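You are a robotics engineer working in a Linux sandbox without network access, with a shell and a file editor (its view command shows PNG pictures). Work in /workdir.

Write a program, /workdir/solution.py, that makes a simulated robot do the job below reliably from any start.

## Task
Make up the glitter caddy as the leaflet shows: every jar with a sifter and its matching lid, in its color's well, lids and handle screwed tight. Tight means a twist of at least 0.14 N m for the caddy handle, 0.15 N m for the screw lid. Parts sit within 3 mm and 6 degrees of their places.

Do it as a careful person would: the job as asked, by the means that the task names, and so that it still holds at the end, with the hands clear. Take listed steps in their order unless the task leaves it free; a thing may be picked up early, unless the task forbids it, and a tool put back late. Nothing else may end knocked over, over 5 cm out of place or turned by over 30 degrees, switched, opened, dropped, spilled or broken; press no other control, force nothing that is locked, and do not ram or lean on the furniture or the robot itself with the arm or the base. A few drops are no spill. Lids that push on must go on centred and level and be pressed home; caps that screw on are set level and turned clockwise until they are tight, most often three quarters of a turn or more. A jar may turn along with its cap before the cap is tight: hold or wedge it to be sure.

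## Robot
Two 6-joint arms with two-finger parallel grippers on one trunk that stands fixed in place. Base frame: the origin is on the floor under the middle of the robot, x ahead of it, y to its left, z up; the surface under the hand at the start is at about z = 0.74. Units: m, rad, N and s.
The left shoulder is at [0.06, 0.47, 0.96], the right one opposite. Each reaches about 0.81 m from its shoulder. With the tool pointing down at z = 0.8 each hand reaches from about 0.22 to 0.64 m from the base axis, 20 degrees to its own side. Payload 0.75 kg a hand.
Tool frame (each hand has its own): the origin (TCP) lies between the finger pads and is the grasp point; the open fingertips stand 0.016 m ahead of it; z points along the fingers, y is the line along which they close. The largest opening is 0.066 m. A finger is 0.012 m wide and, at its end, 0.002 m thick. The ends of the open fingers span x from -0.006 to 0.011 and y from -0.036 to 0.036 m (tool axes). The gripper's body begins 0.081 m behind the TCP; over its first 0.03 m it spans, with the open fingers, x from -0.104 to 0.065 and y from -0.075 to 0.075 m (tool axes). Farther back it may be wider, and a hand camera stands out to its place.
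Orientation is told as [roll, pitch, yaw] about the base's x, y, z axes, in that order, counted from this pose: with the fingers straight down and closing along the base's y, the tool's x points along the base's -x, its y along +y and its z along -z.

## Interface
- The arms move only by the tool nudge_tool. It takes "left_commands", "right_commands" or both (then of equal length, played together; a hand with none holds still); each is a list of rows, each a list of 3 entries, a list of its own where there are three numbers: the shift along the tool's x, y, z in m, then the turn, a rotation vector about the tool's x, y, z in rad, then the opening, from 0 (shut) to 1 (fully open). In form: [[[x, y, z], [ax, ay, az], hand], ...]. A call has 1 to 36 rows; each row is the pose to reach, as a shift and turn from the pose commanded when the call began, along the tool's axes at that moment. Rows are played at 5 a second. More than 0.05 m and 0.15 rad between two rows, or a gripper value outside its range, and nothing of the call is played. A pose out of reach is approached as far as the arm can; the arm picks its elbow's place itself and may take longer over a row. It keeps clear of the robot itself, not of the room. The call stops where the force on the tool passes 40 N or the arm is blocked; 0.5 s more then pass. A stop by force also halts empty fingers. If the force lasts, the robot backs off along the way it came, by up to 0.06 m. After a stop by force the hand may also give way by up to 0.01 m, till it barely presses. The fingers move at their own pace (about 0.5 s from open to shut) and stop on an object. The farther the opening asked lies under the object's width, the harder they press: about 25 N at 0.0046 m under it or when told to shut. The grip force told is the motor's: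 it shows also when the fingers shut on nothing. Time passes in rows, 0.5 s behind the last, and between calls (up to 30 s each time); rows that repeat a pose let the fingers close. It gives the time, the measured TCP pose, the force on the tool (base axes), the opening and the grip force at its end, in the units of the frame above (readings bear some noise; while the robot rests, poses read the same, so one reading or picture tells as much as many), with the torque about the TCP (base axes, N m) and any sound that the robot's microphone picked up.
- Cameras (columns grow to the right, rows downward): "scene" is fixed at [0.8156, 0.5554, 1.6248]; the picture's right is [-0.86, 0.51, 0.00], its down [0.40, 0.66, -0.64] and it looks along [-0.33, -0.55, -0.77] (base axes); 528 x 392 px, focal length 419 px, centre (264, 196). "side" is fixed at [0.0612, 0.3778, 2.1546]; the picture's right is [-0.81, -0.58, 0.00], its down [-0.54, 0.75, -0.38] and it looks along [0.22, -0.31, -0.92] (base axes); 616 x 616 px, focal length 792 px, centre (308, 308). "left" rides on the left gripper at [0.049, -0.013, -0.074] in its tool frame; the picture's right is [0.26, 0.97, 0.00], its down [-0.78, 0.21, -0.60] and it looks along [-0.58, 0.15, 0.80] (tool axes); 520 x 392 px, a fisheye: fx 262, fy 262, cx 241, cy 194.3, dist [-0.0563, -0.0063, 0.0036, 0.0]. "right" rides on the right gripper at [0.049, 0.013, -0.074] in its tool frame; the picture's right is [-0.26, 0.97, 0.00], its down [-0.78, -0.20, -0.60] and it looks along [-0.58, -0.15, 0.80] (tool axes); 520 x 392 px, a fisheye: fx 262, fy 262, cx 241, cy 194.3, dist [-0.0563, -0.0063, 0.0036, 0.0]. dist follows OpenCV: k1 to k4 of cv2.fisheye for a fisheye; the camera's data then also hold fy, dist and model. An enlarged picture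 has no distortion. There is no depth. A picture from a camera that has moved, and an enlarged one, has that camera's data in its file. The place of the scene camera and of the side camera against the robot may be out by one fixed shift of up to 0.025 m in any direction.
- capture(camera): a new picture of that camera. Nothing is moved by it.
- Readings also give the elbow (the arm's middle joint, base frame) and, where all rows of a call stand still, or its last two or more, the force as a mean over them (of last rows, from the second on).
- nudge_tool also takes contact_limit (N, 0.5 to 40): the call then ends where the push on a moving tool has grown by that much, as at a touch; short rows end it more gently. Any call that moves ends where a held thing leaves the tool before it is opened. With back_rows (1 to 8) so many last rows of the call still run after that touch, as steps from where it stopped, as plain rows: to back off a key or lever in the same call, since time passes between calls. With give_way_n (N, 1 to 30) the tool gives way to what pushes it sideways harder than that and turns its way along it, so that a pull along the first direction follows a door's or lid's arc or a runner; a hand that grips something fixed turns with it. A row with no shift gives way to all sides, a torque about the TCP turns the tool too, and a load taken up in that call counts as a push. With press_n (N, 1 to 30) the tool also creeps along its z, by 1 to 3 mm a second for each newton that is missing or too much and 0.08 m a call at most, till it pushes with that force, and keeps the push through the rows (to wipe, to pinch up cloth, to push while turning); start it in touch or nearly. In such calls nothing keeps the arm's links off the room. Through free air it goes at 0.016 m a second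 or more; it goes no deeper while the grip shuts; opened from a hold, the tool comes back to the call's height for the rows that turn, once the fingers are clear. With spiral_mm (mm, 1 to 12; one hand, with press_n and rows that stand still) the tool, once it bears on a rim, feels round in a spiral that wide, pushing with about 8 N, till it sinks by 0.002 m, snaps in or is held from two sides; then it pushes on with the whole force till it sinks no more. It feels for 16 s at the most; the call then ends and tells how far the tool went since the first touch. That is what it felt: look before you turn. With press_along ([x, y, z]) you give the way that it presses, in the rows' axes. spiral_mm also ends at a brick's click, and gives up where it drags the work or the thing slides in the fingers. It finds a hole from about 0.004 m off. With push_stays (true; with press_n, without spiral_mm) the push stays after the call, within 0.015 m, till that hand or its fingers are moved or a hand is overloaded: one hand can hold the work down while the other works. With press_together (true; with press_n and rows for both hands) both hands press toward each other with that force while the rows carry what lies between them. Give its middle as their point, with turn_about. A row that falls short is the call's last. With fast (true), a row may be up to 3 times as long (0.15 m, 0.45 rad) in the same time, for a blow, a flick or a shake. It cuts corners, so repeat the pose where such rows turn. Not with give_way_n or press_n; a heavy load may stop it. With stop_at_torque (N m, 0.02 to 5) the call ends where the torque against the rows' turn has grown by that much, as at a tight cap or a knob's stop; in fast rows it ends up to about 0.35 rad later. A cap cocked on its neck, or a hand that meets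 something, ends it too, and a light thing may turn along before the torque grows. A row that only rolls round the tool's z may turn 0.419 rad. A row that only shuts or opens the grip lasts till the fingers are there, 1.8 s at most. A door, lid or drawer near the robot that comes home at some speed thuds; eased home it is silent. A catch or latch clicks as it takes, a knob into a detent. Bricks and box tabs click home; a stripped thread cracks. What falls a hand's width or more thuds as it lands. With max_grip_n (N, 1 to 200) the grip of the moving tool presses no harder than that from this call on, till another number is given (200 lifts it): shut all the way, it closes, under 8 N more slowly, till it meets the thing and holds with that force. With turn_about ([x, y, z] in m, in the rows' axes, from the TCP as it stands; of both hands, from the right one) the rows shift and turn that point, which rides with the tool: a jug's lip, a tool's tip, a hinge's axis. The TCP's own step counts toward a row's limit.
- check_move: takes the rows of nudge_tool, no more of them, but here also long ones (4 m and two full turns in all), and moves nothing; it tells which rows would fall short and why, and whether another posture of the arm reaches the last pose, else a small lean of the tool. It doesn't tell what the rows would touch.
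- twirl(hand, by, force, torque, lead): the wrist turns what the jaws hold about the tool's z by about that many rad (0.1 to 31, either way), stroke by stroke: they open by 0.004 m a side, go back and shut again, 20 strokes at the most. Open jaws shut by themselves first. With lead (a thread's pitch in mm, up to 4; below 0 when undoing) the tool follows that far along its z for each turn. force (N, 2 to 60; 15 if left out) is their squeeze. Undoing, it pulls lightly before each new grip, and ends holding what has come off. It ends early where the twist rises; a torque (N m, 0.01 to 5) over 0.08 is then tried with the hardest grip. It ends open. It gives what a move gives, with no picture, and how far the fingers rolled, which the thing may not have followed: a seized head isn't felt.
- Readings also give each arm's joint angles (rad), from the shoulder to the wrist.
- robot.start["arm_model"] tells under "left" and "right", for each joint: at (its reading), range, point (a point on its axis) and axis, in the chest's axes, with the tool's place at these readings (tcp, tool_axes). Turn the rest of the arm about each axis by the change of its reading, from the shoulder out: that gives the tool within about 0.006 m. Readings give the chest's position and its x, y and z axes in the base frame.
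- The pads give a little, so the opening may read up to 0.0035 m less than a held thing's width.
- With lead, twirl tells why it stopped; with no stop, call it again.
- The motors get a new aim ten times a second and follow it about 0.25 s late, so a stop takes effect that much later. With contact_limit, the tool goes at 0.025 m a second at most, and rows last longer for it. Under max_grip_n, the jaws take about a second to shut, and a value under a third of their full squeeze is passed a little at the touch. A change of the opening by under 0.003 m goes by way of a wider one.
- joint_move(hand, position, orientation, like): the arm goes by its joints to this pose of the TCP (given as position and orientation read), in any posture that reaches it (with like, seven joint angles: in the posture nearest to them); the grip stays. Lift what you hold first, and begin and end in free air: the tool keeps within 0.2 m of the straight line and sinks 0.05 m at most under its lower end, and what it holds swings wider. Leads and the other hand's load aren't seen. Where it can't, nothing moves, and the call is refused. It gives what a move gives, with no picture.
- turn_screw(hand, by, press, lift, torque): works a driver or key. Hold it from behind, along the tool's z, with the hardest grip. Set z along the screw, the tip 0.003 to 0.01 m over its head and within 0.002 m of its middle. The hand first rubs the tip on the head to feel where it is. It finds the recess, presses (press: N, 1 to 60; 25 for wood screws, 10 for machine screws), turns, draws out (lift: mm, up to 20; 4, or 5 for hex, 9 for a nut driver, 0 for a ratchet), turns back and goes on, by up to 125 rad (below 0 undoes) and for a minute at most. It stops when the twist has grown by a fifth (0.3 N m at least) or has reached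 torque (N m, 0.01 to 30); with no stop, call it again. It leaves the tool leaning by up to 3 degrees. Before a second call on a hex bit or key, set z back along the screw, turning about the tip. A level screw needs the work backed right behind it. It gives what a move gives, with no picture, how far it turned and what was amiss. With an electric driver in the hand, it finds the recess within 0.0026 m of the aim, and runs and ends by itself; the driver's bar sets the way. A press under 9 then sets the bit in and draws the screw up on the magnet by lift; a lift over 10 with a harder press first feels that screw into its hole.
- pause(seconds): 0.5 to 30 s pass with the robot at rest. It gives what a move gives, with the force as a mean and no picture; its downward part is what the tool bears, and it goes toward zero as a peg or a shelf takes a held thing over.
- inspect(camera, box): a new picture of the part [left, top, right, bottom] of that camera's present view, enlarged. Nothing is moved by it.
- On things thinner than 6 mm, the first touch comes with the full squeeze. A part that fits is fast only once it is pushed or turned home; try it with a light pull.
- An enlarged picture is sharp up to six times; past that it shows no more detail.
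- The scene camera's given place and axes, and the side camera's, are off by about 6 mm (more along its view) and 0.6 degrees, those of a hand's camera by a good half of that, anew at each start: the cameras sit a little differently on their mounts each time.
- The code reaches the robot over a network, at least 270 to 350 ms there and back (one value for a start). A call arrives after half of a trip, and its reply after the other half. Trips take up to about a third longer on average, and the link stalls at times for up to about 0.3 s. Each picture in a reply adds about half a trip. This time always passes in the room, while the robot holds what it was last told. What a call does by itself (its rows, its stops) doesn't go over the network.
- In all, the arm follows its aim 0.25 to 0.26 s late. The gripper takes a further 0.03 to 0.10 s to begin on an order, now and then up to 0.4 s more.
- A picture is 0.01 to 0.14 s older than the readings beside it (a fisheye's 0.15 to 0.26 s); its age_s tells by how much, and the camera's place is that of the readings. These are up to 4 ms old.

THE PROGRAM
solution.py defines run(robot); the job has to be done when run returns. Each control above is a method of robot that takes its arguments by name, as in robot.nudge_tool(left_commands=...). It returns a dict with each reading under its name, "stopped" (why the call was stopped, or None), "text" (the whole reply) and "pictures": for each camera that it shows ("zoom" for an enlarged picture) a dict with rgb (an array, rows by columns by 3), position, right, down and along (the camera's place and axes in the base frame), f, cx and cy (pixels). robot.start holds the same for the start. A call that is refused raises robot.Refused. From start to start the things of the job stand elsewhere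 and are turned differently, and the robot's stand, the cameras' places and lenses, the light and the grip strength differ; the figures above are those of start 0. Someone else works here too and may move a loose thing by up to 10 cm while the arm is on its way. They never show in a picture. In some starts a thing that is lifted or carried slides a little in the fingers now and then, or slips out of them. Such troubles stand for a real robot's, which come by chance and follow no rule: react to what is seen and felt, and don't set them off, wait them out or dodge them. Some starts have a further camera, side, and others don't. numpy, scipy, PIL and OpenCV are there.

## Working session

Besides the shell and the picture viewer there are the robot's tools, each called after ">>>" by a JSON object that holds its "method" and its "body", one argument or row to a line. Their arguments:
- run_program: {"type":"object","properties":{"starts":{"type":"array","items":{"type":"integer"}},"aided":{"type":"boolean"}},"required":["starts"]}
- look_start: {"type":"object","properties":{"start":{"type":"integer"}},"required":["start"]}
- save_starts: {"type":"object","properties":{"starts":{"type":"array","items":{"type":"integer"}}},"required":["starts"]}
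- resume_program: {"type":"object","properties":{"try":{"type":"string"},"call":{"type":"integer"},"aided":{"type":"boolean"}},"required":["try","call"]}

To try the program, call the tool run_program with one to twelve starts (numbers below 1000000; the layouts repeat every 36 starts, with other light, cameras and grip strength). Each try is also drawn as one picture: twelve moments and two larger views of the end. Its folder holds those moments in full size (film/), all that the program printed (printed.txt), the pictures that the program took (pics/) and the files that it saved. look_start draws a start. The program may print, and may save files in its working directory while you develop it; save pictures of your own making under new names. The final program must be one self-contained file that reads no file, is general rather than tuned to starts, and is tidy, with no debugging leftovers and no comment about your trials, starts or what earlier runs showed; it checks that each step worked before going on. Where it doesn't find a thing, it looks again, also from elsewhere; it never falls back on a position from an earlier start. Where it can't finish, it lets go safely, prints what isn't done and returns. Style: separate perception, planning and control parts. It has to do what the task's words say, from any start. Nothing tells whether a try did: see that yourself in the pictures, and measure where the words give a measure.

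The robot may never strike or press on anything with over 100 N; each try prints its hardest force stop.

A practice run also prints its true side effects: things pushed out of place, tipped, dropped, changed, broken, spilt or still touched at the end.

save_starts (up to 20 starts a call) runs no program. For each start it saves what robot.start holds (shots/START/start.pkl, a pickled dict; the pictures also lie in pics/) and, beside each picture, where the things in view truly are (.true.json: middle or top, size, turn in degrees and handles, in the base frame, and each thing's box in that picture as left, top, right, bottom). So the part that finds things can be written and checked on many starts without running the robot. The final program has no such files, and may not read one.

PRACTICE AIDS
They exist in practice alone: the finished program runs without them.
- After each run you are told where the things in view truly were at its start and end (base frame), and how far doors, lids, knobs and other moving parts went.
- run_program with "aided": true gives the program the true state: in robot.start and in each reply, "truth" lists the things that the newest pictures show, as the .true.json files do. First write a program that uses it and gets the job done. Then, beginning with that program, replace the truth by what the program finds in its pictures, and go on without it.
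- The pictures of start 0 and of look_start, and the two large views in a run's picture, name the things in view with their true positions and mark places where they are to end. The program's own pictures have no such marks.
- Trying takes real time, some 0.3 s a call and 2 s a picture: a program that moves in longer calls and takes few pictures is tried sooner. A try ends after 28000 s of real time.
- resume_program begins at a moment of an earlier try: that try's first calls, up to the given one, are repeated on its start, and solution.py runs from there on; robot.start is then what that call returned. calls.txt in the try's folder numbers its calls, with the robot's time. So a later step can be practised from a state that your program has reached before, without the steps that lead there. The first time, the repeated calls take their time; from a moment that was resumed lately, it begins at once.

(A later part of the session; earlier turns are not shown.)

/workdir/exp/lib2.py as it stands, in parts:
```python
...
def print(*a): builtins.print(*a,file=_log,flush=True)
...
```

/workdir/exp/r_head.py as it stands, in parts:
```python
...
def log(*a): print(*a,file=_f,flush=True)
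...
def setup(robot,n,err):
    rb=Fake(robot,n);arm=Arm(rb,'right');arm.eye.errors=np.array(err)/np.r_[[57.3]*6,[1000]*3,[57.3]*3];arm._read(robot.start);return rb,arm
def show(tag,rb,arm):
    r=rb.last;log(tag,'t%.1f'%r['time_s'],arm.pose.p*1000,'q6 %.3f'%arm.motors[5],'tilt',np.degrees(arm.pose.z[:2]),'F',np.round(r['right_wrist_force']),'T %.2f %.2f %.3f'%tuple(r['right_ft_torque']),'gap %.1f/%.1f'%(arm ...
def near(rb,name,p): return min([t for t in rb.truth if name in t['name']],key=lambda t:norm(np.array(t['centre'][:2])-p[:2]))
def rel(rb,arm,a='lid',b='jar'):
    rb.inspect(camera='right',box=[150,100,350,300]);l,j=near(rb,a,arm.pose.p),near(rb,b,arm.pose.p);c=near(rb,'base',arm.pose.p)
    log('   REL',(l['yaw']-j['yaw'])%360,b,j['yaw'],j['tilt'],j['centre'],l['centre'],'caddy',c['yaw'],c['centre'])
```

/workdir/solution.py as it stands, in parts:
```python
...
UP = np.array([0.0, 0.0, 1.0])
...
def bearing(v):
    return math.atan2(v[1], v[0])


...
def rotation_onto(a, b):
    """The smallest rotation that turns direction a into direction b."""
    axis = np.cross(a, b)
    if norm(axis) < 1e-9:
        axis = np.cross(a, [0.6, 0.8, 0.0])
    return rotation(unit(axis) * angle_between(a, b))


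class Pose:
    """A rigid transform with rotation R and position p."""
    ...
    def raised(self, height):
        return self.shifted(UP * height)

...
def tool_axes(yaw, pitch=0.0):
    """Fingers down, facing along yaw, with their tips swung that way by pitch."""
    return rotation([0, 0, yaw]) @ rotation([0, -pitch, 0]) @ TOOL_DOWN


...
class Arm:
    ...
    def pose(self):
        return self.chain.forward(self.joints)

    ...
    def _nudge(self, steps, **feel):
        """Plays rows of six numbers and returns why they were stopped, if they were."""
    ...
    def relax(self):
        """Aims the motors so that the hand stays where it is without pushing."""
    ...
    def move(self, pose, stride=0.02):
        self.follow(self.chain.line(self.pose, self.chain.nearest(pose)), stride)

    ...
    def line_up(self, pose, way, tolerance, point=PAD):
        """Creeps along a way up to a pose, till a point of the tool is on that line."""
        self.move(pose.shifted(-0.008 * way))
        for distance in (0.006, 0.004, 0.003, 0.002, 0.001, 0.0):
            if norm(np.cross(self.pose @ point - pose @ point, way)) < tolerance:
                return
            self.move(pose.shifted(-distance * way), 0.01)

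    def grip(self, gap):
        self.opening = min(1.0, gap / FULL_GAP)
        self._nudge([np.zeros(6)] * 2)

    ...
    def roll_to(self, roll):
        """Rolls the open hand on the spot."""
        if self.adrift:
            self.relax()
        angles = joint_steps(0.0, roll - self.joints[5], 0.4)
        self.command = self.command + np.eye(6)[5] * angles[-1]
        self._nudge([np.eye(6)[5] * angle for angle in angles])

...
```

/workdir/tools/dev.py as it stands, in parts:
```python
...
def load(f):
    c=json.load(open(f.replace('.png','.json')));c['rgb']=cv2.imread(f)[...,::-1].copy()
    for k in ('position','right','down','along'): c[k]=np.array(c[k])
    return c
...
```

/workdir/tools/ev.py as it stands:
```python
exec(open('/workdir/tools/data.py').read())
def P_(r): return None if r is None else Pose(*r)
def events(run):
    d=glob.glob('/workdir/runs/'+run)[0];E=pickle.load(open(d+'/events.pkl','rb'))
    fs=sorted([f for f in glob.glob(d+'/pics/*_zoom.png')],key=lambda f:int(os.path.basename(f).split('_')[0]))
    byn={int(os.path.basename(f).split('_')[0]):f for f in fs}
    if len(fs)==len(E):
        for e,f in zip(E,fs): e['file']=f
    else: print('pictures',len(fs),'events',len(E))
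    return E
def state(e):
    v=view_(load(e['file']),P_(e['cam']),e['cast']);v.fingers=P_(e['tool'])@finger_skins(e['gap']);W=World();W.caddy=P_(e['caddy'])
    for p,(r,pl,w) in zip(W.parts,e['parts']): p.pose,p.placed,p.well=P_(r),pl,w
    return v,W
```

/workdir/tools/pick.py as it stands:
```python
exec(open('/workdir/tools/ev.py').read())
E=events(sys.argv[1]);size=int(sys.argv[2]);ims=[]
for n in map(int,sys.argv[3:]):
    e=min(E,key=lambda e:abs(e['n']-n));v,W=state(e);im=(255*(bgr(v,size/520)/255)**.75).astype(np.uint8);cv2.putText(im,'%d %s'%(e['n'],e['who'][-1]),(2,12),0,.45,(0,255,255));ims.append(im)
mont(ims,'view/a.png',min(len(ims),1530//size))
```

>>> {"method": "resume_program", "body": {
  "try": "029_start4",
  "call": 447,
  "aided": true
}}

```text
start 4: the program ran to its end; ended at 960 s after 83 calls; force stops 0; side effects: none; picture: runs/031_start4/film.png
truly, at the start (base frame, m): caddy base middle [0.503, -0.119, 0.765], turned 101.0 degrees; sifter middle [0.279, -0.008, 0.753], turned -171.0 degrees; sealed glitter jar middle [0.358, 0.069, 0.776], turned -70.0 degrees; sifter middle [0.275, 0.106, 0.752], turned -93.0 degrees; sealed glitter jar middle [0.542, 0.305, 0.776], turned 28.0 degrees; sifter middle [0.468, 0.205, 0.756], turned 98.0 degrees; sealed glitter jar middle [0.423, 0.383, 0.762], turned -3.0 degrees; sifter middle [0.59, -0.299, 0.756], turned -97.0 degrees; sealed glitter jar middle [0.49, 0.066, 0.776], turned 32.0 degrees; sifter middle [0.316, -0.299, 0.756], turned 103.0 degrees; sealed glitter jar middle [0.262, -0.122, 0.772], turned 58.0 degrees; caddy handle middle [0.609, -0.586, 0.754], turned 177.0 degrees; screw lid middle [0.633, -0.365, 0.755], turned -110.0 degrees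; screw lid middle [0.478, -0.493, 0.759], turned -117.0 degrees; screw lid middle [0.305, -0.389, 0.759], turned -180.0 degrees; screw lid middle [0.495, -0.318, 0.759], turned 6.0 degrees
truly, at the end (base frame, m): caddy base middle [0.386, -0.092, 0.765], turned 94.0 degrees; sealed glitter jar middle [0.33, -0.096, 0.782], turned -73.0 degrees; sifter middle [0.368, -0.035, 0.812], turned -33.0 degrees; sealed glitter jar middle [0.378, -0.152, 0.782], turned -120.0 degrees; sifter middle [0.329, -0.095, 0.812], turned 68.0 degrees; sealed glitter jar middle [0.444, -0.125, 0.782], turned 156.0 degrees; sifter middle [0.444, -0.124, 0.812], turned -63.0 degrees; sealed glitter jar middle [0.441, -0.052, 0.782], turned -21.0 degrees; sifter middle [0.378, -0.152, 0.812], turned 121.0 degrees; sealed glitter jar middle [0.368, -0.036, 0.782], turned 28.0 degrees; caddy handle middle [0.609, -0.586, 0.754], turned 177.0 degrees; screw lid middle [0.633, -0.365, 0.755], turned -110.0 degrees; screw lid middle [0.478, -0.493, 0.759], turned -117.0 degrees; screw lid middle [0.305, -0.389, 0.759], turned -180.0 degrees; screw lid middle [0.441, -0.052, 0.811], turned -5.0 degrees; screw lid middle [0.385, -0.453, 0.759], turned 20.0 degrees
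```

```bash
cd /workdir; cat runs/031_start4/log.txt
```

```text
   REL 15.0 jar -4.0 0 [0.438, -0.055, 0.782] [0.438, -0.055, 0.811] caddy 94.0 [0.385, -0.094, 0.765]
start t830.0 [442.6 -51.  822.6] q6 -2.539 tilt [-0.1  0.2] F [-8. -9.  1.] T 0.19 -0.21 0.020 gap 44.2/21.3 
 touch t841.2 [442.7 -51.  838.1] q6 -2.538 tilt [-0.2  0.2] F [ 6.  6. 10.] T -0.30 0.07 -0.040 gap 36.4/0.1 
press 8 None t845.6 [445.5 -50.4 838.2] q6 -2.073 tilt [0.2 0.7] F [ 3.  3. 11.] T -0.29 0.21 0.050 gap 36.4/0.1 
   REL 7.0 jar -19.0 0 [0.441, -0.053, 0.782] [0.441, -0.054, 0.811] caddy 94.0 [0.385, -0.094, 0.765]
   REL 7.0 jar -19.0 0 [0.44, -0.054, 0.782] [0.44, -0.054, 0.811] caddy 94.0 [0.385, -0.094, 0.765]
 touch t853.8 [444.8 -49.4 838.8] q6 -2.543 tilt [0.2 0.6] F [2. 2. 3.] T -0.22 0.07 0.000 gap 36.4/0.0 
press 14 None t858.3 [452.7 -50.  838.4] q6 -2.085 tilt [1.4 1.3] F [ 2. -1. 16.] T -0.39 0.04 0.110 gap 36.1/0.1 
   REL 7.0 jar -22.0 1 [0.44, -0.054, 0.782] [0.44, -0.054, 0.811] caddy 94.0 [0.385, -0.094, 0.765]
   REL 7.0 jar -22.0 0 [0.44, -0.054, 0.782] [0.44, -0.054, 0.811] caddy 94.0 [0.385, -0.094, 0.765]
 touch t868.1 [445.5 -49.3 838.2] q6 -2.539 tilt [0.1 0.3] F [1. 0. 2.] T -0.14 0.19 -0.040 gap 36.4/0.0 
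press 20 0.2 t873.0 [454.7 -48.4 838.3] q6 -2.066 tilt [2.2 1.8] F [-1. -5. 22.] T -0.37 0.13 0.080 gap 36.7/0.4 
   REL 7.0 jar -23.0 0 [0.44, -0.053, 0.782] [0.44, -0.053, 0.811] caddy 94.0 [0.385, -0.093, 0.765]
   REL 7.0 jar -23.0 0 [0.44, -0.053, 0.782] [0.44, -0.053, 0.811] caddy 94.0 [0.385, -0.093, 0.765]
 touch t882.9 [443.6 -48.1 839.6] q6 -2.543 tilt [-0.   0.2] F [2. 2. 2.] T -0.18 0.08 -0.030 gap 36.4/0.1 
press 20 None t887.4 [452.7 -48.  838.4] q6 -2.075 tilt [1.7 1.8] F [-3. -3. 20.] T -0.24 -0.03 0.070 gap 36.7/0.5 
   REL 7.0 jar -24.0 1 [0.44, -0.052, 0.782] [0.44, -0.053, 0.811] caddy 94.0 [0.385, -0.093, 0.765]
   REL 7.0 jar -24.0 0 [0.44, -0.052, 0.782] [0.44, -0.052, 0.811] caddy 94.0 [0.385, -0.093, 0.765]
 touch t897.1 [445.  -48.6 841.1] q6 -2.532 tilt [0.2 0.2] F [2. 2. 2.] T -0.10 0.21 0.000 gap 36.4/0.0 
press 24 0.2 t901.6 [454.9 -48.1 838.5] q6 -2.071 tilt [2.2 2. ] F [ 3. -0. 27.] T -0.62 0.23 0.070 gap 37.0/1.6 
   REL 7.0 jar -24.0 0 [0.44, -0.052, 0.782] [0.44, -0.052, 0.811] caddy 94.0 [0.386, -0.093, 0.765]
   REL 7.0 jar -24.0 0 [0.44, -0.052, 0.782] [0.44, -0.052, 0.811] caddy 94.0 [0.386, -0.093, 0.765]
 touch t911.1 [445.2 -47.6 838.4] q6 -2.540 tilt [0.1 0.5] F [4. 4. 5.] T -0.16 0.16 -0.020 gap 36.4/0.1 
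press 24 0.22 t915.5 [455.  -46.8 838.5] q6 -2.079 tilt [2.5 1.9] F [ 0. -2. 26.] T -0.62 0.28 0.030 gap 37.2/1.3 
   REL 7.0 jar -23.0 0 [0.44, -0.051, 0.782] [0.441, -0.052, 0.811] caddy 94.0 [0.386, -0.093, 0.765]
   REL 8.0 jar -23.0 0 [0.44, -0.052, 0.782] [0.44, -0.052, 0.811] caddy 94.0 [0.386, -0.093, 0.765]
 touch t923.8 [444.9 -48.4 838.2] q6 -2.537 tilt [-0.   0.2] F [3. 3. 6.] T -0.20 0.11 -0.010 gap 36.4/1.3 
press 24 None t928.2 [454.2 -47.8 838.6] q6 -2.082 tilt [1.8 1.9] F [ 1. -2. 24.] T -0.56 0.25 0.140 gap 37.0/1.1 
   REL 8.0 jar -23.0 0 [0.44, -0.051, 0.782] [0.44, -0.051, 0.811] caddy 94.0 [0.386, -0.093, 0.765]
   REL 8.0 jar -23.0 0 [0.44, -0.051, 0.782] [0.44, -0.051, 0.811] caddy 94.0 [0.386, -0.093, 0.765]
 touch t936.5 [444.2 -46.6 838.2] q6 -2.535 tilt [0.1 0.1] F [2. 3. 6.] T -0.15 0.22 -0.020 gap 36.4/0.6 
press 28 0.22 t941.0 [454.5 -45.9 838.5] q6 -2.073 tilt [2.3 1.8] F [-4. -7. 29.] T -0.65 0.08 0.140 gap 37.0/1.9 
   REL 8.0 jar -22.0 0 [0.441, -0.051, 0.782] [0.441, -0.051, 0.811] caddy 94.0 [0.386, -0.092, 0.765]
   REL 8.0 jar -22.0 0 [0.441, -0.051, 0.782] [0.441, -0.051, 0.811] caddy 94.0 [0.386, -0.092, 0.765]
 touch t950.6 [445.9 -46.3 840.7] q6 -2.537 tilt [0.2 0.6] F [2. 3. 2.] T -0.14 0.16 0.020 gap 36.4/0.0 
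press 28 None t955.1 [458.1 -44.7 838.6] q6 -2.081 tilt [2.9 2.3] F [-1. -4. 34.] T -0.75 0.31 0.070 gap 37.2/2.3 
   REL 16.0 jar -22.0 0 [0.441, -0.051, 0.782] [0.441, -0.051, 0.811] caddy 94.0 [0.386, -0.092, 0.765]
   REL 16.0 jar -21.0 0 [0.441, -0.052, 0.782] [0.441, -0.052, 0.811] caddy 94.0 [0.386, -0.092, 0.765]
```

```bash
cd /workdir && cat > exp/e11.py <<'E'
def run(robot):
    rb,arm=setup(robot,4,[0,0,-0.1,1.2,-1.7,-3.4,-2.1,0.9,3.4,-0.2,0.1,0]);arm.opening=0.0
    rel(rb,arm);show('start',rb,arm);home=arm.pose;l0=np.array(near(rb,'lid',arm.pose.p)['centre'])
    for press in (15,17,19)*5:
        arm._nudge([np.eye(6)[5]*a for a in np.r_[0,0,np.arange(1,9)*.145]],press_n=4);show(' light',rb,arm);arm.relax();z=arm.pose.p[2]
        ang=np.r_[np.zeros(2),np.arange(1,17)*.03]
        arm._nudge([np.eye(6)[5]*a for a in ang],press_n=press,stop_at_torque=.175);show('press %d slid %.1f'%(press,(z-arm.pose.p[2])*1000),rb,arm)
        arm.relax();arm.grip(.056);rel(rb,arm);arm.roll_to(-2.55+(press%3)*1.1)
        d=np.array(near(rb,'lid',arm.pose.p)['centre'])-l0;h=Pose(rotation_onto(arm.pose.z,-UP)@arm.pose.R,home.p+d)
        arm.line_up(h.raised(.001),-UP,.0012);arm.move(h,.01);arm.grip(0)
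    arm.grip(.056)
E
cat src/*.py exp/r_head.py exp/e11.py > solution.py
```

```text
(no output)
```

>>> {"method": "resume_program", "body": {
  "try": "029_start4",
  "call": 447,
  "aided": true
}}

```text
start 4: the program ran to its end; ended at 1140 s after 192 calls; force stops 0; side effects: none; picture: runs/032_start4/film.png
truly, at the start (base frame, m): caddy base middle [0.503, -0.119, 0.765], turned 101.0 degrees; sifter middle [0.279, -0.008, 0.753], turned -171.0 degrees; sealed glitter jar middle [0.358, 0.069, 0.776], turned -70.0 degrees; sifter middle [0.275, 0.106, 0.752], turned -93.0 degrees; sealed glitter jar middle [0.542, 0.305, 0.776], turned 28.0 degrees; sifter middle [0.468, 0.205, 0.756], turned 98.0 degrees; sealed glitter jar middle [0.423, 0.383, 0.762], turned -3.0 degrees; sifter middle [0.59, -0.299, 0.756], turned -97.0 degrees; sealed glitter jar middle [0.49, 0.066, 0.776], turned 32.0 degrees; sifter middle [0.316, -0.299, 0.756], turned 103.0 degrees; sealed glitter jar middle [0.262, -0.122, 0.772], turned 58.0 degrees; caddy handle middle [0.609, -0.586, 0.754], turned 177.0 degrees; screw lid middle [0.633, -0.365, 0.755], turned -110.0 degrees; screw lid middle [0.478, -0.493, 0.759], turned -117.0 degrees; screw lid middle [0.305, -0.389, 0.759], turned -180.0 degrees; screw lid middle [0.495, -0.318, 0.759], turned 6.0 degrees
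truly, at the end (base frame, m): caddy base middle [0.389, -0.083, 0.765], turned 90.0 degrees; sealed glitter jar middle [0.332, -0.084, 0.782], turned -76.0 degrees; sifter middle [0.374, -0.025, 0.812], turned -36.0 degrees; sealed glitter jar middle [0.376, -0.143, 0.782], turned -124.0 degrees; sifter middle [0.331, -0.083, 0.812], turned 65.0 degrees; sealed glitter jar middle [0.444, -0.12, 0.782], turned 152.0 degrees; sifter middle [0.444, -0.12, 0.812], turned -67.0 degrees; sealed glitter jar middle [0.444, -0.048, 0.782], turned 122.0 degrees; sifter middle [0.376, -0.143, 0.812], turned 117.0 degrees; sealed glitter jar middle [0.374, -0.026, 0.782], turned 25.0 degrees; caddy handle middle [0.609, -0.586, 0.754], turned 177.0 degrees; screw lid middle [0.633, -0.365, 0.755], turned -110.0 degrees; screw lid middle [0.478, -0.493, 0.759], turned -117.0 degrees; screw lid middle [0.305, -0.389, 0.759], turned -180.0 degrees; screw lid middle [0.444, -0.048, 0.811], turned 124.0 degrees; screw lid middle [0.385, -0.453, 0.759], turned 20.0 degrees
```

```bash
cd /workdir; grep -v "^ light" runs/032_start4/log.txt | cut -c1-175
```

```text
   REL 15.0 jar -4.0 0 [0.438, -0.055, 0.782] [0.438, -0.055, 0.811] caddy 94.0 [0.385, -0.094, 0.765]
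start t830.0 [442.6 -51.  822.6] q6 -2.539 tilt [-0.1  0.2] F [-8. -9.  1.] T 0.19 -0.21 0.020 gap 44.2/21.3 
press 15 slid 1.1 t838.2 [444.  -48.4 821.2] q6 -1.248 tilt [0.7 1.2] F [ 0. -1.  6.] T 0.06 -0.03 -0.080 gap 44.2/20.7 stopped in row 8 (right hand): the torque grew by the a
   REL 5.0 jar -69.0 0 [0.44, -0.052, 0.782] [0.44, -0.052, 0.811] caddy 94.0 [0.385, -0.093, 0.765]
press 17 slid 0.3 t854.7 [444.1 -48.4 820.9] q6 -1.308 tilt [0.5 0.4] F [ 0. -0.  3.] T 0.05 -0.04 -0.060 gap 43.4/20.6 stopped in row 6 (right hand): the torque grew by the a
   REL 5.0 jar -136.0 0 [0.44, -0.051, 0.782] [0.44, -0.051, 0.811] caddy 93.0 [0.386, -0.093, 0.765]
press 19 slid 0.4 t876.4 [450.2 -47.7 824.6] q6 0.882 tilt [1.5 0.9] F [5. 5. 4.] T 0.01 -0.03 -0.020 gap 43.4/21.0 stopped in row 6 (right hand): the torque grew by the amoun
   REL 5.0 jar 161.0 0 [0.44, -0.052, 0.782] [0.44, -0.052, 0.811] caddy 93.0 [0.386, -0.093, 0.765]
press 15 slid -0.5 t895.8 [445.7 -45.1 825. ] q6 -0.202 tilt [0.7 1.2] F [8. 7. 4.] T -0.02 0.04 -0.030 gap 44.0/20.6 stopped in row 5 (right hand): the torque grew by the amo
   REL 5.0 jar 110.0 0 [0.44, -0.052, 0.782] [0.44, -0.052, 0.811] caddy 93.0 [0.386, -0.092, 0.765]
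press 17 slid 1.0 t912.9 [445.5 -47.9 820.5] q6 -1.295 tilt [0.6 0.7] F [6. 6. 5.] T 0.10 -0.04 -0.040 gap 43.4/20.8 stopped in row 6 (right hand): the torque grew by the amou
   REL 4.0 jar 44.0 0 [0.441, -0.051, 0.782] [0.441, -0.051, 0.811] caddy 93.0 [0.386, -0.091, 0.765]
press 19 slid 0.3 t929.1 [446.7 -46.4 820. ] q6 0.908 tilt [1.  0.5] F [6. 7. 4.] T 0.05 -0.03 -0.030 gap 43.4/19.9 stopped in row 6 (right hand): the torque grew by the amoun
   REL 4.0 jar -20.0 0 [0.441, -0.05, 0.782] [0.441, -0.05, 0.811] caddy 93.0 [0.386, -0.091, 0.765]
press 15 slid 3.2 t951.0 [446.7 -44.8 818.4] q6 0.102 tilt [1.2 0.6] F [-2. -2.  2.] T 0.18 -0.14 0.020 gap 43.4/19.0 stopped in row 15 (right hand): the torque grew by the am
   REL 4.0 jar -95.0 0 [0.441, -0.05, 0.782] [0.441, -0.05, 0.811] caddy 92.0 [0.386, -0.09, 0.765]
press 17 slid 0.3 t972.8 [447.  -47.1 821.6] q6 -1.315 tilt [0.7 0.5] F [8. 8. 5.] T -0.17 0.16 -0.080 gap 43.4/21.3 stopped in row 6 (right hand): the torque grew by the amou
   REL 3.0 jar -161.0 0 [0.442, -0.049, 0.782] [0.442, -0.049, 0.811] caddy 92.0 [0.386, -0.089, 0.765]
press 19 slid 0.6 t994.8 [451.5 -44.5 823.9] q6 0.880 tilt [1.5 1.1] F [2. 3. 3.] T 0.07 -0.09 -0.030 gap 43.4/20.7 stopped in row 6 (right hand): the torque grew by the amoun
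   REL 4.0 jar 132.0 0 [0.443, -0.048, 0.782] [0.443, -0.048, 0.811] caddy 91.0 [0.387, -0.087, 0.765]
press 15 slid 1.6 t1014.2 [449.  -41.9 818.3] q6 -0.055 tilt [1.2 0.9] F [1. 0. 4.] T 0.10 -0.11 -0.050 gap 43.4/19.3 stopped in row 10 (right hand): the torque grew by the am
   REL 3.0 jar 66.0 0 [0.443, -0.048, 0.782] [0.443, -0.048, 0.811] caddy 91.0 [0.387, -0.086, 0.765]
press 17 slid 1.1 t1036.3 [449.1 -44.2 820.1] q6 -1.315 tilt [0.8 0.9] F [8. 7. 5.] T 0.06 0.06 -0.060 gap 44.2/20.7 stopped in row 5 (right hand): the torque grew by the amou
   REL 3.0 jar -1.0 0 [0.444, -0.047, 0.782] [0.444, -0.047, 0.811] caddy 90.0 [0.387, -0.085, 0.765]
press 19 slid 10.2 t1055.4 [453.4 -43.2 811.7] q6 1.009 tilt [1.4 1. ] F [1. 2. 3.] T 0.11 -0.07 -0.020 gap 44.8/21.0 stopped in row 9 (right hand): the torque grew by the amo
   REL 3.0 jar -70.0 0 [0.444, -0.047, 0.782] [0.444, -0.047, 0.811] caddy 90.0 [0.388, -0.085, 0.765]
press 15 slid 0.1 t1076.4 [449.1 -41.6 820.7] q6 -0.101 tilt [0.6 0.9] F [-0. -0.  2.] T 0.12 -0.07 -0.040 gap 43.4/21.1 stopped in row 10 (right hand): the torque grew by the
   REL 2.0 jar -139.0 0 [0.443, -0.047, 0.782] [0.443, -0.047, 0.811] caddy 90.0 [0.388, -0.084, 0.765]
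press 17 slid 11.0 t1100.2 [448.6 -41.1 807.7] q6 -1.027 tilt [0.9 0.6] F [2. 3. 4.] T 0.12 -0.08 0.000 gap 43.4/18.8 stopped in row 14 (right hand): the torque grew by the am
   REL 3.0 jar 150.0 0 [0.445, -0.046, 0.782] [0.445, -0.046, 0.811] caddy 90.0 [0.388, -0.084, 0.765]
press 19 slid 18.3 t1126.2 [456.8 -44.  801.9] q6 1.172 tilt [1.3 1.1] F [-0. -0.  3.] T 0.14 -0.10 -0.040 gap 42.6/17.1 stopped in row 15 (right hand): the torque grew by the
   REL 3.0 jar 83.0 0 [0.446, -0.045, 0.782] [0.446, -0.045, 0.811] caddy 90.0 [0.389, -0.083, 0.765]
```

```bash
cd /workdir
awk '/PICK t522/,/PICK t632/' runs/029_start0/log.txt | cut -c1-150 | sed -n '16,90p'; python - <<'E'
import pickle
ev=pickle.load(open('/workdir/runs/029_start0/events.pkl','rb'))
print([(t['centre'],t['tilt']) for t in ev[-1]['truth'] if 'sifter' in t['name']])
E
```

```text
 caddy sup 0.83 vis 0.72 step [-0.2  0.5  0.  -0.1] TRUE d[-0.   0.4 -1.9 -0.5]
 centre jar sup 0.32 vis 0.96 off seat [ 2.7 -2.5  0. ] TRUE d[-3.8  3.9 -1.9] tilt 0 yaw 51.0
  #318 nudge r 4  t539 [ 373.3 -156.4  849.3] q6 0.03 F [ 7  6 -3] Tz -0.02 gap 34.8/25  
  #319 nudge r 4  t541 [ 373.1 -156.   843.3] q6 0.03 F [1 1 3] Tz -0.02 gap 34.8/25  
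 lined [0.1 0.3 7.4]
  #320 nudge r 6  t543 [ 374.5 -154.9  833.3] q6 0.03 F [ 0  0 13] Tz -0.01 gap 34.8/25  
  #321 nudge r 4  t544 [ 370.5 -158.4  839.9] q6 0.03 F [ 1  1 -5] Tz 0.04 gap 34.8/25  
  #322 nudge r 4  t546 [ 394.3 -145.1  855.8] q6 0.01 F [-6 -6  0] Tz -0.01 gap 34.8/25  
  #323 zoom ['insert', '_bring_over']
 hold sup 0.77 vis 0.68 grip pt [-0.6 -1.  10.7] ax [ 1.5 -0.2] [ 395.3 -145.3  839.7] ax[0.4 0.3] TRUE d[-1.  -0.8  0.3] tilt 1 yaw 180.0
 caddy sup 0.85 vis 0.70 step [0.  0.1 0.  0. ] TRUE d[-0.1  0.3 -1.9 -0.6]
 centre jar sup 0.40 vis 1.00 off seat [ 2.3 -4.2  0. ] TRUE d[-3.4  4.5 -1.9] tilt 0 yaw 51.0
  #324 nudge r 4  t548 [ 372.1 -158.8  848.2] q6 0.02 F [ 8  7 -2] Tz 0.04 gap 34.8/25  
  #325 nudge r 3  t550 [ 372.5 -156.5  846.7] q6 0.03 F [3 2 1] Tz -0.06 gap 34.8/25  
  #326 nudge r 3  t551 [ 371.1 -157.8  841.5] q6 0.03 F [-2 -2  1] Tz 0.01 gap 34.8/25  
  #327 nudge r 2  t552 [ 371.4 -158.9  838.6] q6 0.03 F [-3 -4  2] Tz -0.03 gap 34.8/25  
  #328 nudge r 2  t553 [ 372.2 -159.3  838.7] q6 0.03 F [-5 -6  2] Tz 0.02 gap 34.8/25  
  #329 nudge r 2  t555 [ 373.1 -157.4  837.8] q6 0.03 F [-5 -6  1] Tz -0.02 gap 34.8/25  
  #330 nudge r 3  t556 [ 372.8 -157.6  836.8] q6 0.02 F [2 1 1] Tz 0.06 gap 34.8/25  
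 lined [0.5 0.2 0.3]
  #331 nudge r 5  t558 [ 373.2 -156.9  833.3] q6 0.03 F [ 1 -1 10] Tz -0.04 gap 34.8/25  
 inserted [0.9 1.  3.5] TRUE d[-1.2 -0.5  0.6] tilt 1 yaw 180.0
  #332 nudge r 2  t559 [ 372.1 -157.9  829.2] q6 0.04 F [1 2 3] Tz -0.04 gap 45.6/0  
  #333 nudge r 6  t561 [ 369.4 -159.9  884.1] q6 0.03 F [ 0  1 -5] Tz 0.01 gap 45.6/0  
  #334 zoom ['set_in', '_accept']
 caddy sup 0.87 vis 0.74 step [-0.2  0.   0.  -0. ] TRUE d[ 0.1  0.3 -1.9 -0.5]
 measure sifter sup 0.48 vis 1.00 [-2.7  3.2  1.8] ax[-0.5 -0.5] TRUE d[ 0.5  0.3 -0.7] tilt 23 yaw -179.0
SETBACK #334 the sifter for the blue well doesn't sit in its place sup 0.48 vis 1.00
  #335 nudge r 5  t564 [ 407.8 -122.3  963.3] q6 0.04 F [-8 -8 -3] Tz 0.01 gap 65.8/0  
  #336 zoom ['find_caddy_again', 'look']
 caddy sup 0.83 vis 1.00 step [ 1.1  0.3 -0.1  0.1] TRUE d[-1.1  0.1 -1.9 -0.6]
  #337 nudge r 10  t567 [ 362.9 -246.6  939.6] q6 -1.16 F [6 5 0] Tz 0.08 gap 65.8/0  
  #338 zoom ['look_round', 'look']
  #339 nudge r 10  t571 [ 375.9 -141.7  959.1] q6 0.04 F [-6 -7 -2] Tz -0.01 gap 65.8/0  
  #340 zoom ['look_round', 'look']
  #341 nudge r 10  t574 [ 283.1 -150.5  940. ] q6 1.23 F [5 8 1] Tz -0.11 gap 65.8/0  
  #342 zoom ['look_round', 'look']
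ROUND blue lid [ 398.8 -336.3  760. ] ax[-0.2 -0.1] TRUE d[-0.6 -0.8 -1. ] tilt 0 yaw 170.0
  #343 nudge r 15  t578 [ 366.5 -211.   966.4] q6 -1.06 F [-2 -1 -4] Tz -0.02 gap 65.8/0  
  #344 zoom ['look_round', 'look']
  #345 nudge r 10  t582 [ 382.  -139.2  972.5] q6 0.03 F [-8 -9 -3] Tz 0.02 gap 65.8/0  
  #346 zoom ['look_round', 'look']
  #347 nudge r 10  t585 [ 316.  -150.9  961.2] q6 1.12 F [5 8 0] Tz -0.05 gap 65.8/0  
  #348 zoom ['look_round', 'look']
  # loose white sifter 0.33 vis 1.8 [ 295.7 -173.3  758. ] ax[ 9.8  0.1 -1.8]
  # loose white sifter 0.37 vis 1.6 [ 294.2 -107.5  758. ] ax[ 9.9  0.1 -1.5]
  # loose white sifter 0.87 vis 3.0 [ 372.3 -154.7  816. ] ax[-16.   14.3]
  # loose white sifter 0.87 vis 3.0 [ 372.3 -154.7  816. ] ax[-16.1  14.3]
  # loose white sifter 0.00 vis 0.0 [ 519. -117.  785.] ax[0. 0.]
  # loose white sifter 0.00 vis 0.0 [510. -75. 762.] ax[0. 0.]
  # loose white sifter 0.87 vis 3.0 [ 372.3 -154.7  816. ] ax[-16.1  14.3]
ROUND blue lid [ 398.8 -336.3  760. ] ax[-0.2 -0.1] TRUE d[-0.6 -0.8 -1. ] tilt 0 yaw 170.0
ROUND white sifter [ 372.3 -154.7  816. ] ax[-16.1  14.3] TRUE d[-0.9  0.4 -1. ] tilt 23 yaw -179.0
  #349 nudge r 15  t597 [ 372.9 -158.7  865.6] q6 -0.76 F [-6 -5  0] Tz 0.00 gap 65.8/0  
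  #350 nudge r 3  t598 [ 375.2 -158.   860.6] q6 -0.76 F [1 2 2] Tz 0.02 gap 65.8/0  
  #351 nudge r 4  t600 [ 373.7 -157.5  831.8] q6 -0.77 F [0 0 2] Tz -0.02 gap 65.8/0  
 lined [-1.   0.2  7.6]
  #352 nudge r 3  t601 [ 375.3 -158.2  823.4] q6 -0.76 F [2 0 3] Tz -0.03 gap 65.8/0  
  #353 nudge r 2  t603 [ 375.  -158.2  823. ] q6 -0.76 F [-1  0  6] Tz -0.02 gap 34.6/25  
  #354 nudge r 2  t604 [ 374.3 -158.1  822.3] q6 -0.76 F [0 0 2] Tz 0.05 gap 52.6/0  
  #355 nudge r 6  t606 [ 372.6 -160.1  877.1] q6 -0.76 F [ 1  0 -5] Tz 0.05 gap 52.6/0  
  #356 nudge r 14  t610 [ 373.5 -157.6  866.2] q6 0.81 F [-2 -2  2] Tz 0.02 gap 52.6/0  
  #357 nudge r 3  t611 [ 374.9 -157.7  860.5] q6 0.80 F [1 1 3] Tz 0.00 gap 65.5/0  
  #358 nudge r 4  t613 [ 374.  -157.9  831.7] q6 0.81 F [1 2 3] Tz 0.00 gap 65.5/0  
 lined [-0.7 -0.3  7.6]
  #359 nudge r 3  t614 [ 374.4 -157.7  822.7] q6 0.81 F [-2 -1  3] Tz 0.02 gap 65.5/0  
  #360 nudge r 2  t616 [ 374.6 -156.5  822.7] q6 0.81 F [-1 -1  5] Tz -0.01 gap 35.8/25  
  #361 nudge r 2  t618 [ 374.6 -156.6  822.5] q6 0.81 F [-1 -2  3] Tz 0.03 gap 53.8/0  
  #362 nudge r 6  t620 [ 372.4 -158.5  877.2] q6 0.81 F [ 0  1 -4] Tz 0.00 gap 53.8/0  
  #363 zoom ['square_up', '_accept']
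 caddy sup 0.88 vis 0.59 step [-1.5 -0.2 -0.  -0. ] TRUE d[ 0.5 -0.9 -1.8  0.4]
 measure sifter sup 0.66 vis 0.94 [0.1 2.  0.8] ax[-0.9 -0.6] TRUE d[ 0.1 -0.6  0.3] tilt 21 yaw -178.0
  #364 nudge r 11  t623 [ 359.9 -470.6 1016.4] q6 0.02 F [6 1 0] Tz 0.02 gap 53.8/0  
  #365 nudge l 8  t626 [497.8 350.2 906. ] q6 -1.08 F [-7  1  0] Tz 0.07 gap 65.8/0  
  #366 zoom ['look_round', 'look']
[([0.45, -0.06, 0.812], 0), ([0.379, -0.076, 0.812], 0), ([0.374, -0.149, 0.812], 0), ([0.489, -0.12, 0.812], 0), ([0.441, -0.176, 0.812], 0)]
```

```bash
cd /workdir && python tools/pick.py 029_start0 500 317 323 334 363 346 348
```

```text
(no output)
```

View /workdir/view/a.png

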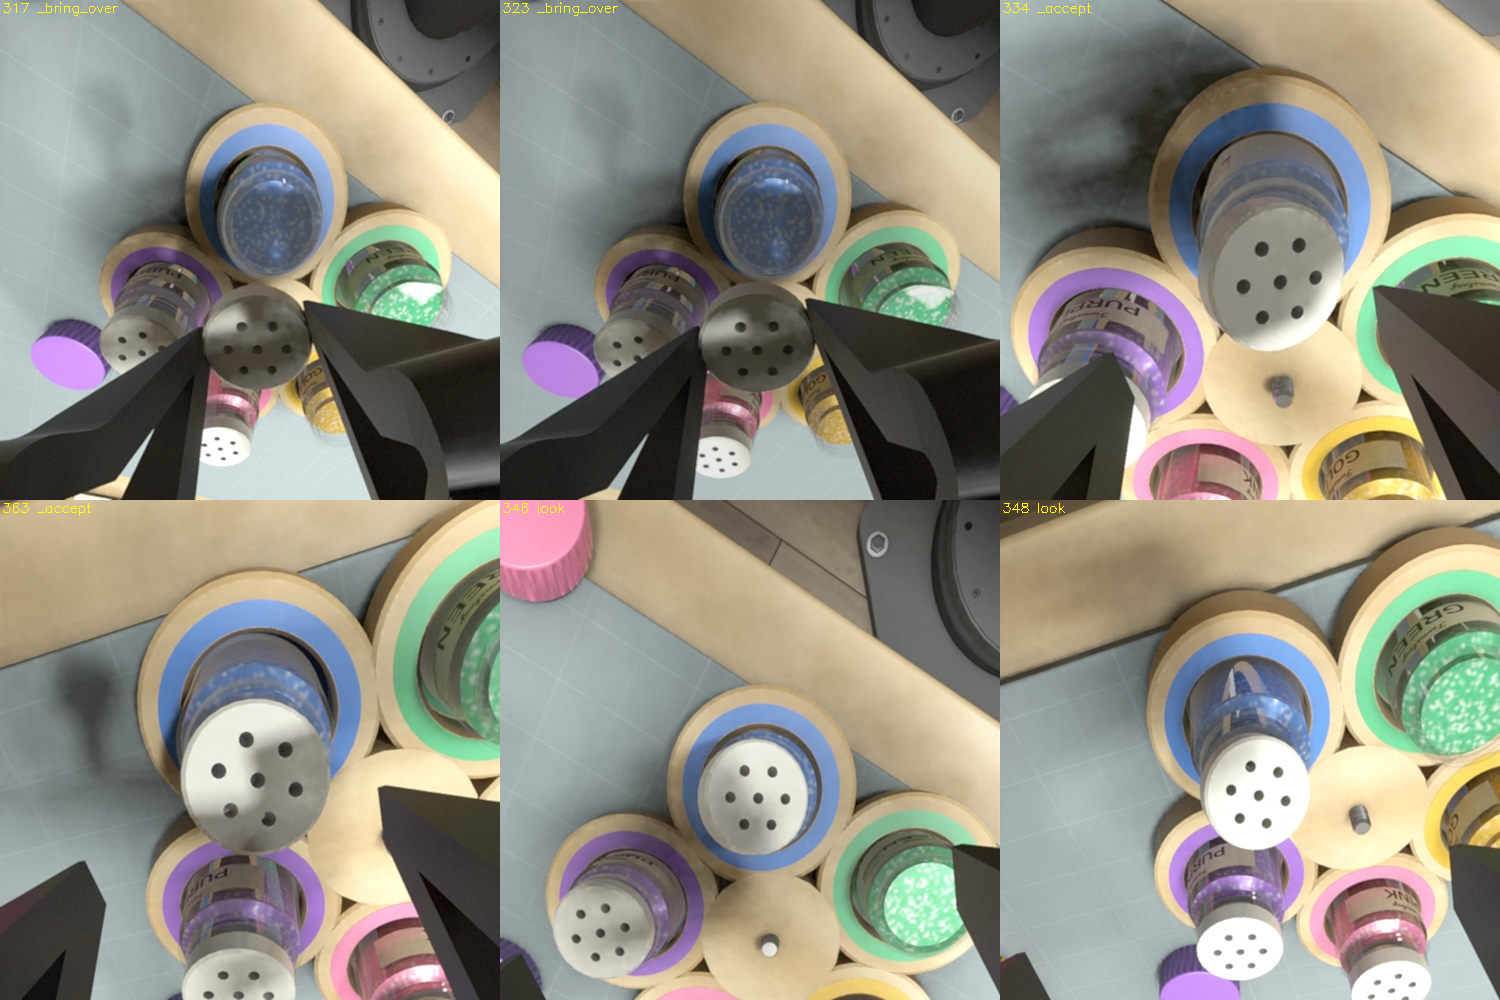

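```bash
cd /workdir && grep CAL runs/029_start0/log.txt; cat > exp/e11.py <<'E'
def run(robot):
    rb,arm=setup(robot,0,[-0.3,-0.1,-0.1,3.1,-1.8,-1.4,0.7,-0.5,-3,-0.1,0.1,0.1])
    def st(tag):
        rb.inspect(camera='right',box=[150,100,350,300]);show(tag,rb,arm);log([(t['centre'],t['tilt']) for t in (near(rb,n,np.array([.372,-.155])) for n in ('sifter','jar'))])
    R=tool_axes(bearing([-16.1,14.3])-math.pi/2)
    top=Pose(R,[.3735,-.1555,.8362]);arm.opening=.024/.066
    arm.move(top.raised(.03));arm.line_up(top.raised(.012),-UP,.001);st('above')
    for h in (.006,.002,-.002,-.006):
        arm.move(top.raised(h),.005);st('h %.3f'%h)
    arm.move(top.raised(.03));st('left')
E
cat src/*.py exp/r_head.py exp/e11.py > solution.py
```

```text
CAL [534.1 -42.6 771.2] ax[0. 0.] misses [0.4 0.3 0.3 0.2 0.2 0.4 0.1 0.3 0.2 0.3 0.4 0.2] [-0.3 -0.1 -0.1  3.1 -1.8 -1.4  0.7 -0.5 -3.  -0.1  0.1  0.1] [ 0.3  0.1 -0.3  1.3  1.2  1.9  0.2  4.4 -1.9  0.   0.   0. ]
```

>>> {"method": "resume_program", "body": {
  "try": "029_start0",
  "call": 347,
  "aided": true
}}

```text
start 0: the program ran to its end; ended at 601 s after 14 calls; force stops 0; side effects: none; picture: runs/033_start0/film.png
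truly, at the start (base frame, m): caddy base middle [0.536, -0.05, 0.765], turned -90.0 degrees; sifter middle [0.542, 0.376, 0.756], turned -60.0 degrees; sealed glitter jar middle [0.38, 0.257, 0.776], turned -104.0 degrees; sifter middle [0.409, 0.131, 0.756], turned 63.0 degrees; sealed glitter jar middle [0.479, 0.093, 0.776], turned 16.0 degrees; sifter middle [0.3, -0.011, 0.748], turned -166.0 degrees; sealed glitter jar middle [0.457, 0.228, 0.776], turned -31.0 degrees; sifter middle [0.442, -0.18, 0.756], turned 96.0 degrees; sealed glitter jar middle [0.369, 0.395, 0.773], turned -144.0 degrees; sifter middle [0.569, -0.425, 0.756], turned 164.0 degrees; sealed glitter jar middle [0.6, 0.135, 0.776], turned -2.0 degrees; caddy handle middle [0.697, -0.455, 0.794], turned 138.0 degrees; screw lid middle [0.33, -0.282, 0.758], turned -80.0 degrees; screw lid middle [0.476, -0.344, 0.759], turned -43.0 degrees; screw lid middle [0.411, -0.437, 0.759], turned -151.0 degrees; screw lid middle [0.337, -0.199, 0.759], turned 49.0 degrees
truly, at the end (base frame, m): caddy base middle [0.424, -0.124, 0.765], turned -92.0 degrees; sifter middle [0.542, 0.376, 0.756], turned -60.0 degrees; sealed glitter jar middle [0.48, -0.125, 0.782], turned -135.0 degrees; sifter middle [0.409, 0.131, 0.756], turned 63.0 degrees; sealed glitter jar middle [0.438, -0.066, 0.782], turned 1.0 degrees; sifter middle [0.367, -0.16, 0.815], turned 173.0 degrees; sealed glitter jar middle [0.368, -0.085, 0.782], turned -60.0 degrees; sifter middle [0.48, -0.126, 0.812], turned 96.0 degrees; sealed glitter jar middle [0.365, -0.158, 0.782], turned 50.0 degrees; sifter middle [0.434, -0.184, 0.812], turned -166.0 degrees; sealed glitter jar middle [0.435, -0.184, 0.782], turned -48.0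 degrees; caddy handle middle [0.697, -0.455, 0.794], turned 138.0 degrees; screw lid middle [0.33, -0.282, 0.758], turned -80.0 degrees; screw lid middle [0.476, -0.344, 0.759], turned -43.0 degrees; screw lid middle [0.411, -0.437, 0.759], turned -151.0 degrees; screw lid middle [0.392, -0.343, 0.759], turned 170.0 degrees
```

```bash
cd /workdir; cat runs/033_start0/log.txt | cut -c1-175; for r in runs/02[79]_*; do echo $r $(grep CAL $r/log.txt | cut -c1-26) caddy $(grep "^ caddy" $r/log.txt | sed -n '10p;20p' | sed 's/.*TRUE//'); awk '/^PICK/{k=$4} /inserted/{print k, $0}' $r/log.txt | python3 -c "
import sys,re
d={}
for l in sys.stdin:
    v=re.findall(r'\[([^\]]*)\]',l); d.setdefault(l.split()[0],[]).append('/'.join(x.split()[2] for x in v))
print(d)"; done
```

```text
above t590.0 [ 373.9 -155.1  856.6] q6 -0.034 tilt [-0. -0.] F [ 0. -1.  3.] T -0.17 0.15 0.030 gap 23.8/0.1 
[([0.367, -0.16, 0.815], 23), ([0.366, -0.159, 0.782], 0)]
h 0.006 t592.5 [ 373.6 -155.7  843.1] q6 -0.034 tilt [0.1 0.1] F [1. 2. 5.] T -0.13 0.15 -0.030 gap 23.8/0.1 
[([0.367, -0.16, 0.815], 21), ([0.365, -0.158, 0.782], 0)]
h 0.002 t594.4 [ 374.5 -156.5  838.6] q6 -0.033 tilt [ 0. -0.] F [ 1. -1.  4.] T -0.16 0.14 0.020 gap 24.0/0.8 
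[([0.367, -0.159, 0.815], 18), ([0.365, -0.158, 0.782], 0)]
h -0.002 t596.2 [ 375.3 -155.9  837.5] q6 -0.031 tilt [0.2 0.2] F [-2. -4. 11.] T 0.06 0.11 0.000 gap 24.0/1.3 
[([0.367, -0.158, 0.815], 19), ([0.366, -0.158, 0.782], 0)]
h -0.006 t598.3 [ 375.8 -155.   837.4] q6 -0.036 tilt [0.5 0.4] F [-0. -4. 21.] T -0.10 0.24 0.000 gap 24.0/0.2 
[([0.368, -0.158, 0.815], 20), ([0.367, -0.157, 0.782], 1)]
left t600.5 [ 369.4 -155.1  860.6] q6 -0.035 tilt [-0.7 -0.4] F [ 0.  1. -5.] T 0.14 -0.22 0.050 gap 23.8/0.0 
[([0.367, -0.16, 0.815], 20), ([0.365, -0.158, 0.782], 0)]
runs/027_start112 CAL [ 514. -114. 770.8] caddy d[ 1.1 0. -1.6 -0.4]
{'jar': ['-0./-0.8', '0.8/-2.2', '0.3/-1.8']}
runs/027_start72 CAL [533.4 -42.5 771. ] ax caddy d[-0.2 -1.6 -0.9 0.3] d[-1. -0.4 -1.6 0.2]
{'jar': ['-0./-1.2', '-0.2/-1.4', '-0.9/-0.1', '0.6/-1.5', '-0.5/0.7'], 'sifter': ['2.4/-0.6', '1.9/-0.3', '0.6/0.9', '3./0.6', '1.6/-0.2']}
runs/027_start81 CAL [482.8 0.4 768.1] ax caddy d[ 1.3 -1.5 0.6 0.4] d[ 1. -1.4 0.8 0.3]
{'jar': ['1.1/0.3', '1.1/0.8', '0.3/0.3', '0.7/0.9', '0.1/0.5'], 'sifter': ['-1.2/3.9', '1.2/2.7', '0.3/2.6', '3.4/2.3', '2.6/1.9'], 'lid': ['2./2.5', '3.1/1.6', '4.2/2.6', '3.3', '3.3/1.5'], 'handle': ['4.8/0.1']}
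runs/027_start90 CAL [497.8 -68.7 770.7] ax caddy d[-0.2 -0. -1.5 -0.1] d[-0.1 0.1 -1.6 -0.1]
{'jar': ['0.2/-1.2', '1.2/-2.4', '1./-2.4', '-0.3/-1.2', '0.1/-1.6'], 'sifter': ['-0.1/0.6', '-0.3/0.8', '-1.5/-0.', '0.9/-1.5', '1.5/-1.1'], 'lid': ['2.8/-0.4', '3.9/-1.2', '2.8/-0.2', '2.7', '3.3/-1.'], 'handle': ['5.6/-2.3']}
runs/027_start95 CAL [527.2 -47.4 771. ] ax caddy d[ 1.9 -0.9 -1. 0.3] d[ 0.8 0.7 -1.8 0. ]
{'jar': ['0.3/-1.6', '0.2/-1.8', '2.7/0.1', '-0.5/0.6', '0.1/-1.'], 'sifter': ['0./-0.3', '0.6/-0.1', '0.1/0.3', '0.5/-0.4', '1.1/2.4'], 'lid': ['2.8/-0.2', '5.4/-3.', '3.9/0.4', '4.5', '2.9/-0.9']}
runs/029_start0 CAL [534.1 -42.6 771.2] ax caddy d[-0.3 -0.8 -1.3 -0.5] d[ 0.1 0.3 -1.9 -0.5]
{'jar': ['0.6/-1.2', '0.8/-1.5', '3.3/0.2', '0.4/-1.7', '0.3/-0.6'], 'sifter': ['1.8/0.4', '1./-0.8', '3.5/0.6', '0.4/-0.2', '2.5/0.9'], 'lid': ['7.3/0.2', '5.2/-2.9', '3.1/-0.9', '4.2', '6.2/-1.2']}
runs/029_start23 CAL [526.6 -47.7 770.8] ax caddy d[ 0.3 0.3 -1.1 0.3] d[ 0.2 0.6 -1.8 0.2]
{'jar': ['0.2/-1.4', '0.1/-1.7', '2.3/0.4', '0.2/-1.3', '-0.1/-0.8'], 'sifter': ['0.2/-0.4', '2./-1.5', '-0.6/1.1', '-0.2/0.4', '2./1.5'], 'lid': ['6.6/0.9', '4.9/-2.5', '3.2/-0.9', '3.6', '6.2/-0.1'], 'handle': ['7.2/-2.1']}
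runs/029_start4 CAL [ 512.6 -113.5 770.3] caddy d[ 0.4 0.3 -0.9 0.5] d[ 1.1 0.6 -0.8 0.4]
{'jar': ['-0./-0.2', '2.6/-2.1', '0./-0.8', '-0.1/-0.9', '-0.3/-0.6'], 'sifter': ['1.5/0.7', '0.5/0.8', '-1.4/1.7', '1.8/0.3', '1.1/-0.1'], 'lid': ['5.5/0.5', '4.7', '3.1/-0.', '3.9/-0.7', '3.5/0.6'], 'handle': ['6.6/-1.5']}
runs/029_start5 CAL [526. -50.6 769.9] ax caddy d[ 0.8 -1.6 -0.7 0.5] d[ 1. -0.8 -0.7 0.4]
{'jar': ['0.4/-0.4', '0.2/-0.5', '0.1/-0.7', '0.2/-0.9', '-0./-0.7'], 'sifter': ['0.6/0.7', '-0.2/0.6', '-0.3/0.7', '-0.1/1.4', '3.5/0.9'], 'lid': ['3.1/1.1']}
```

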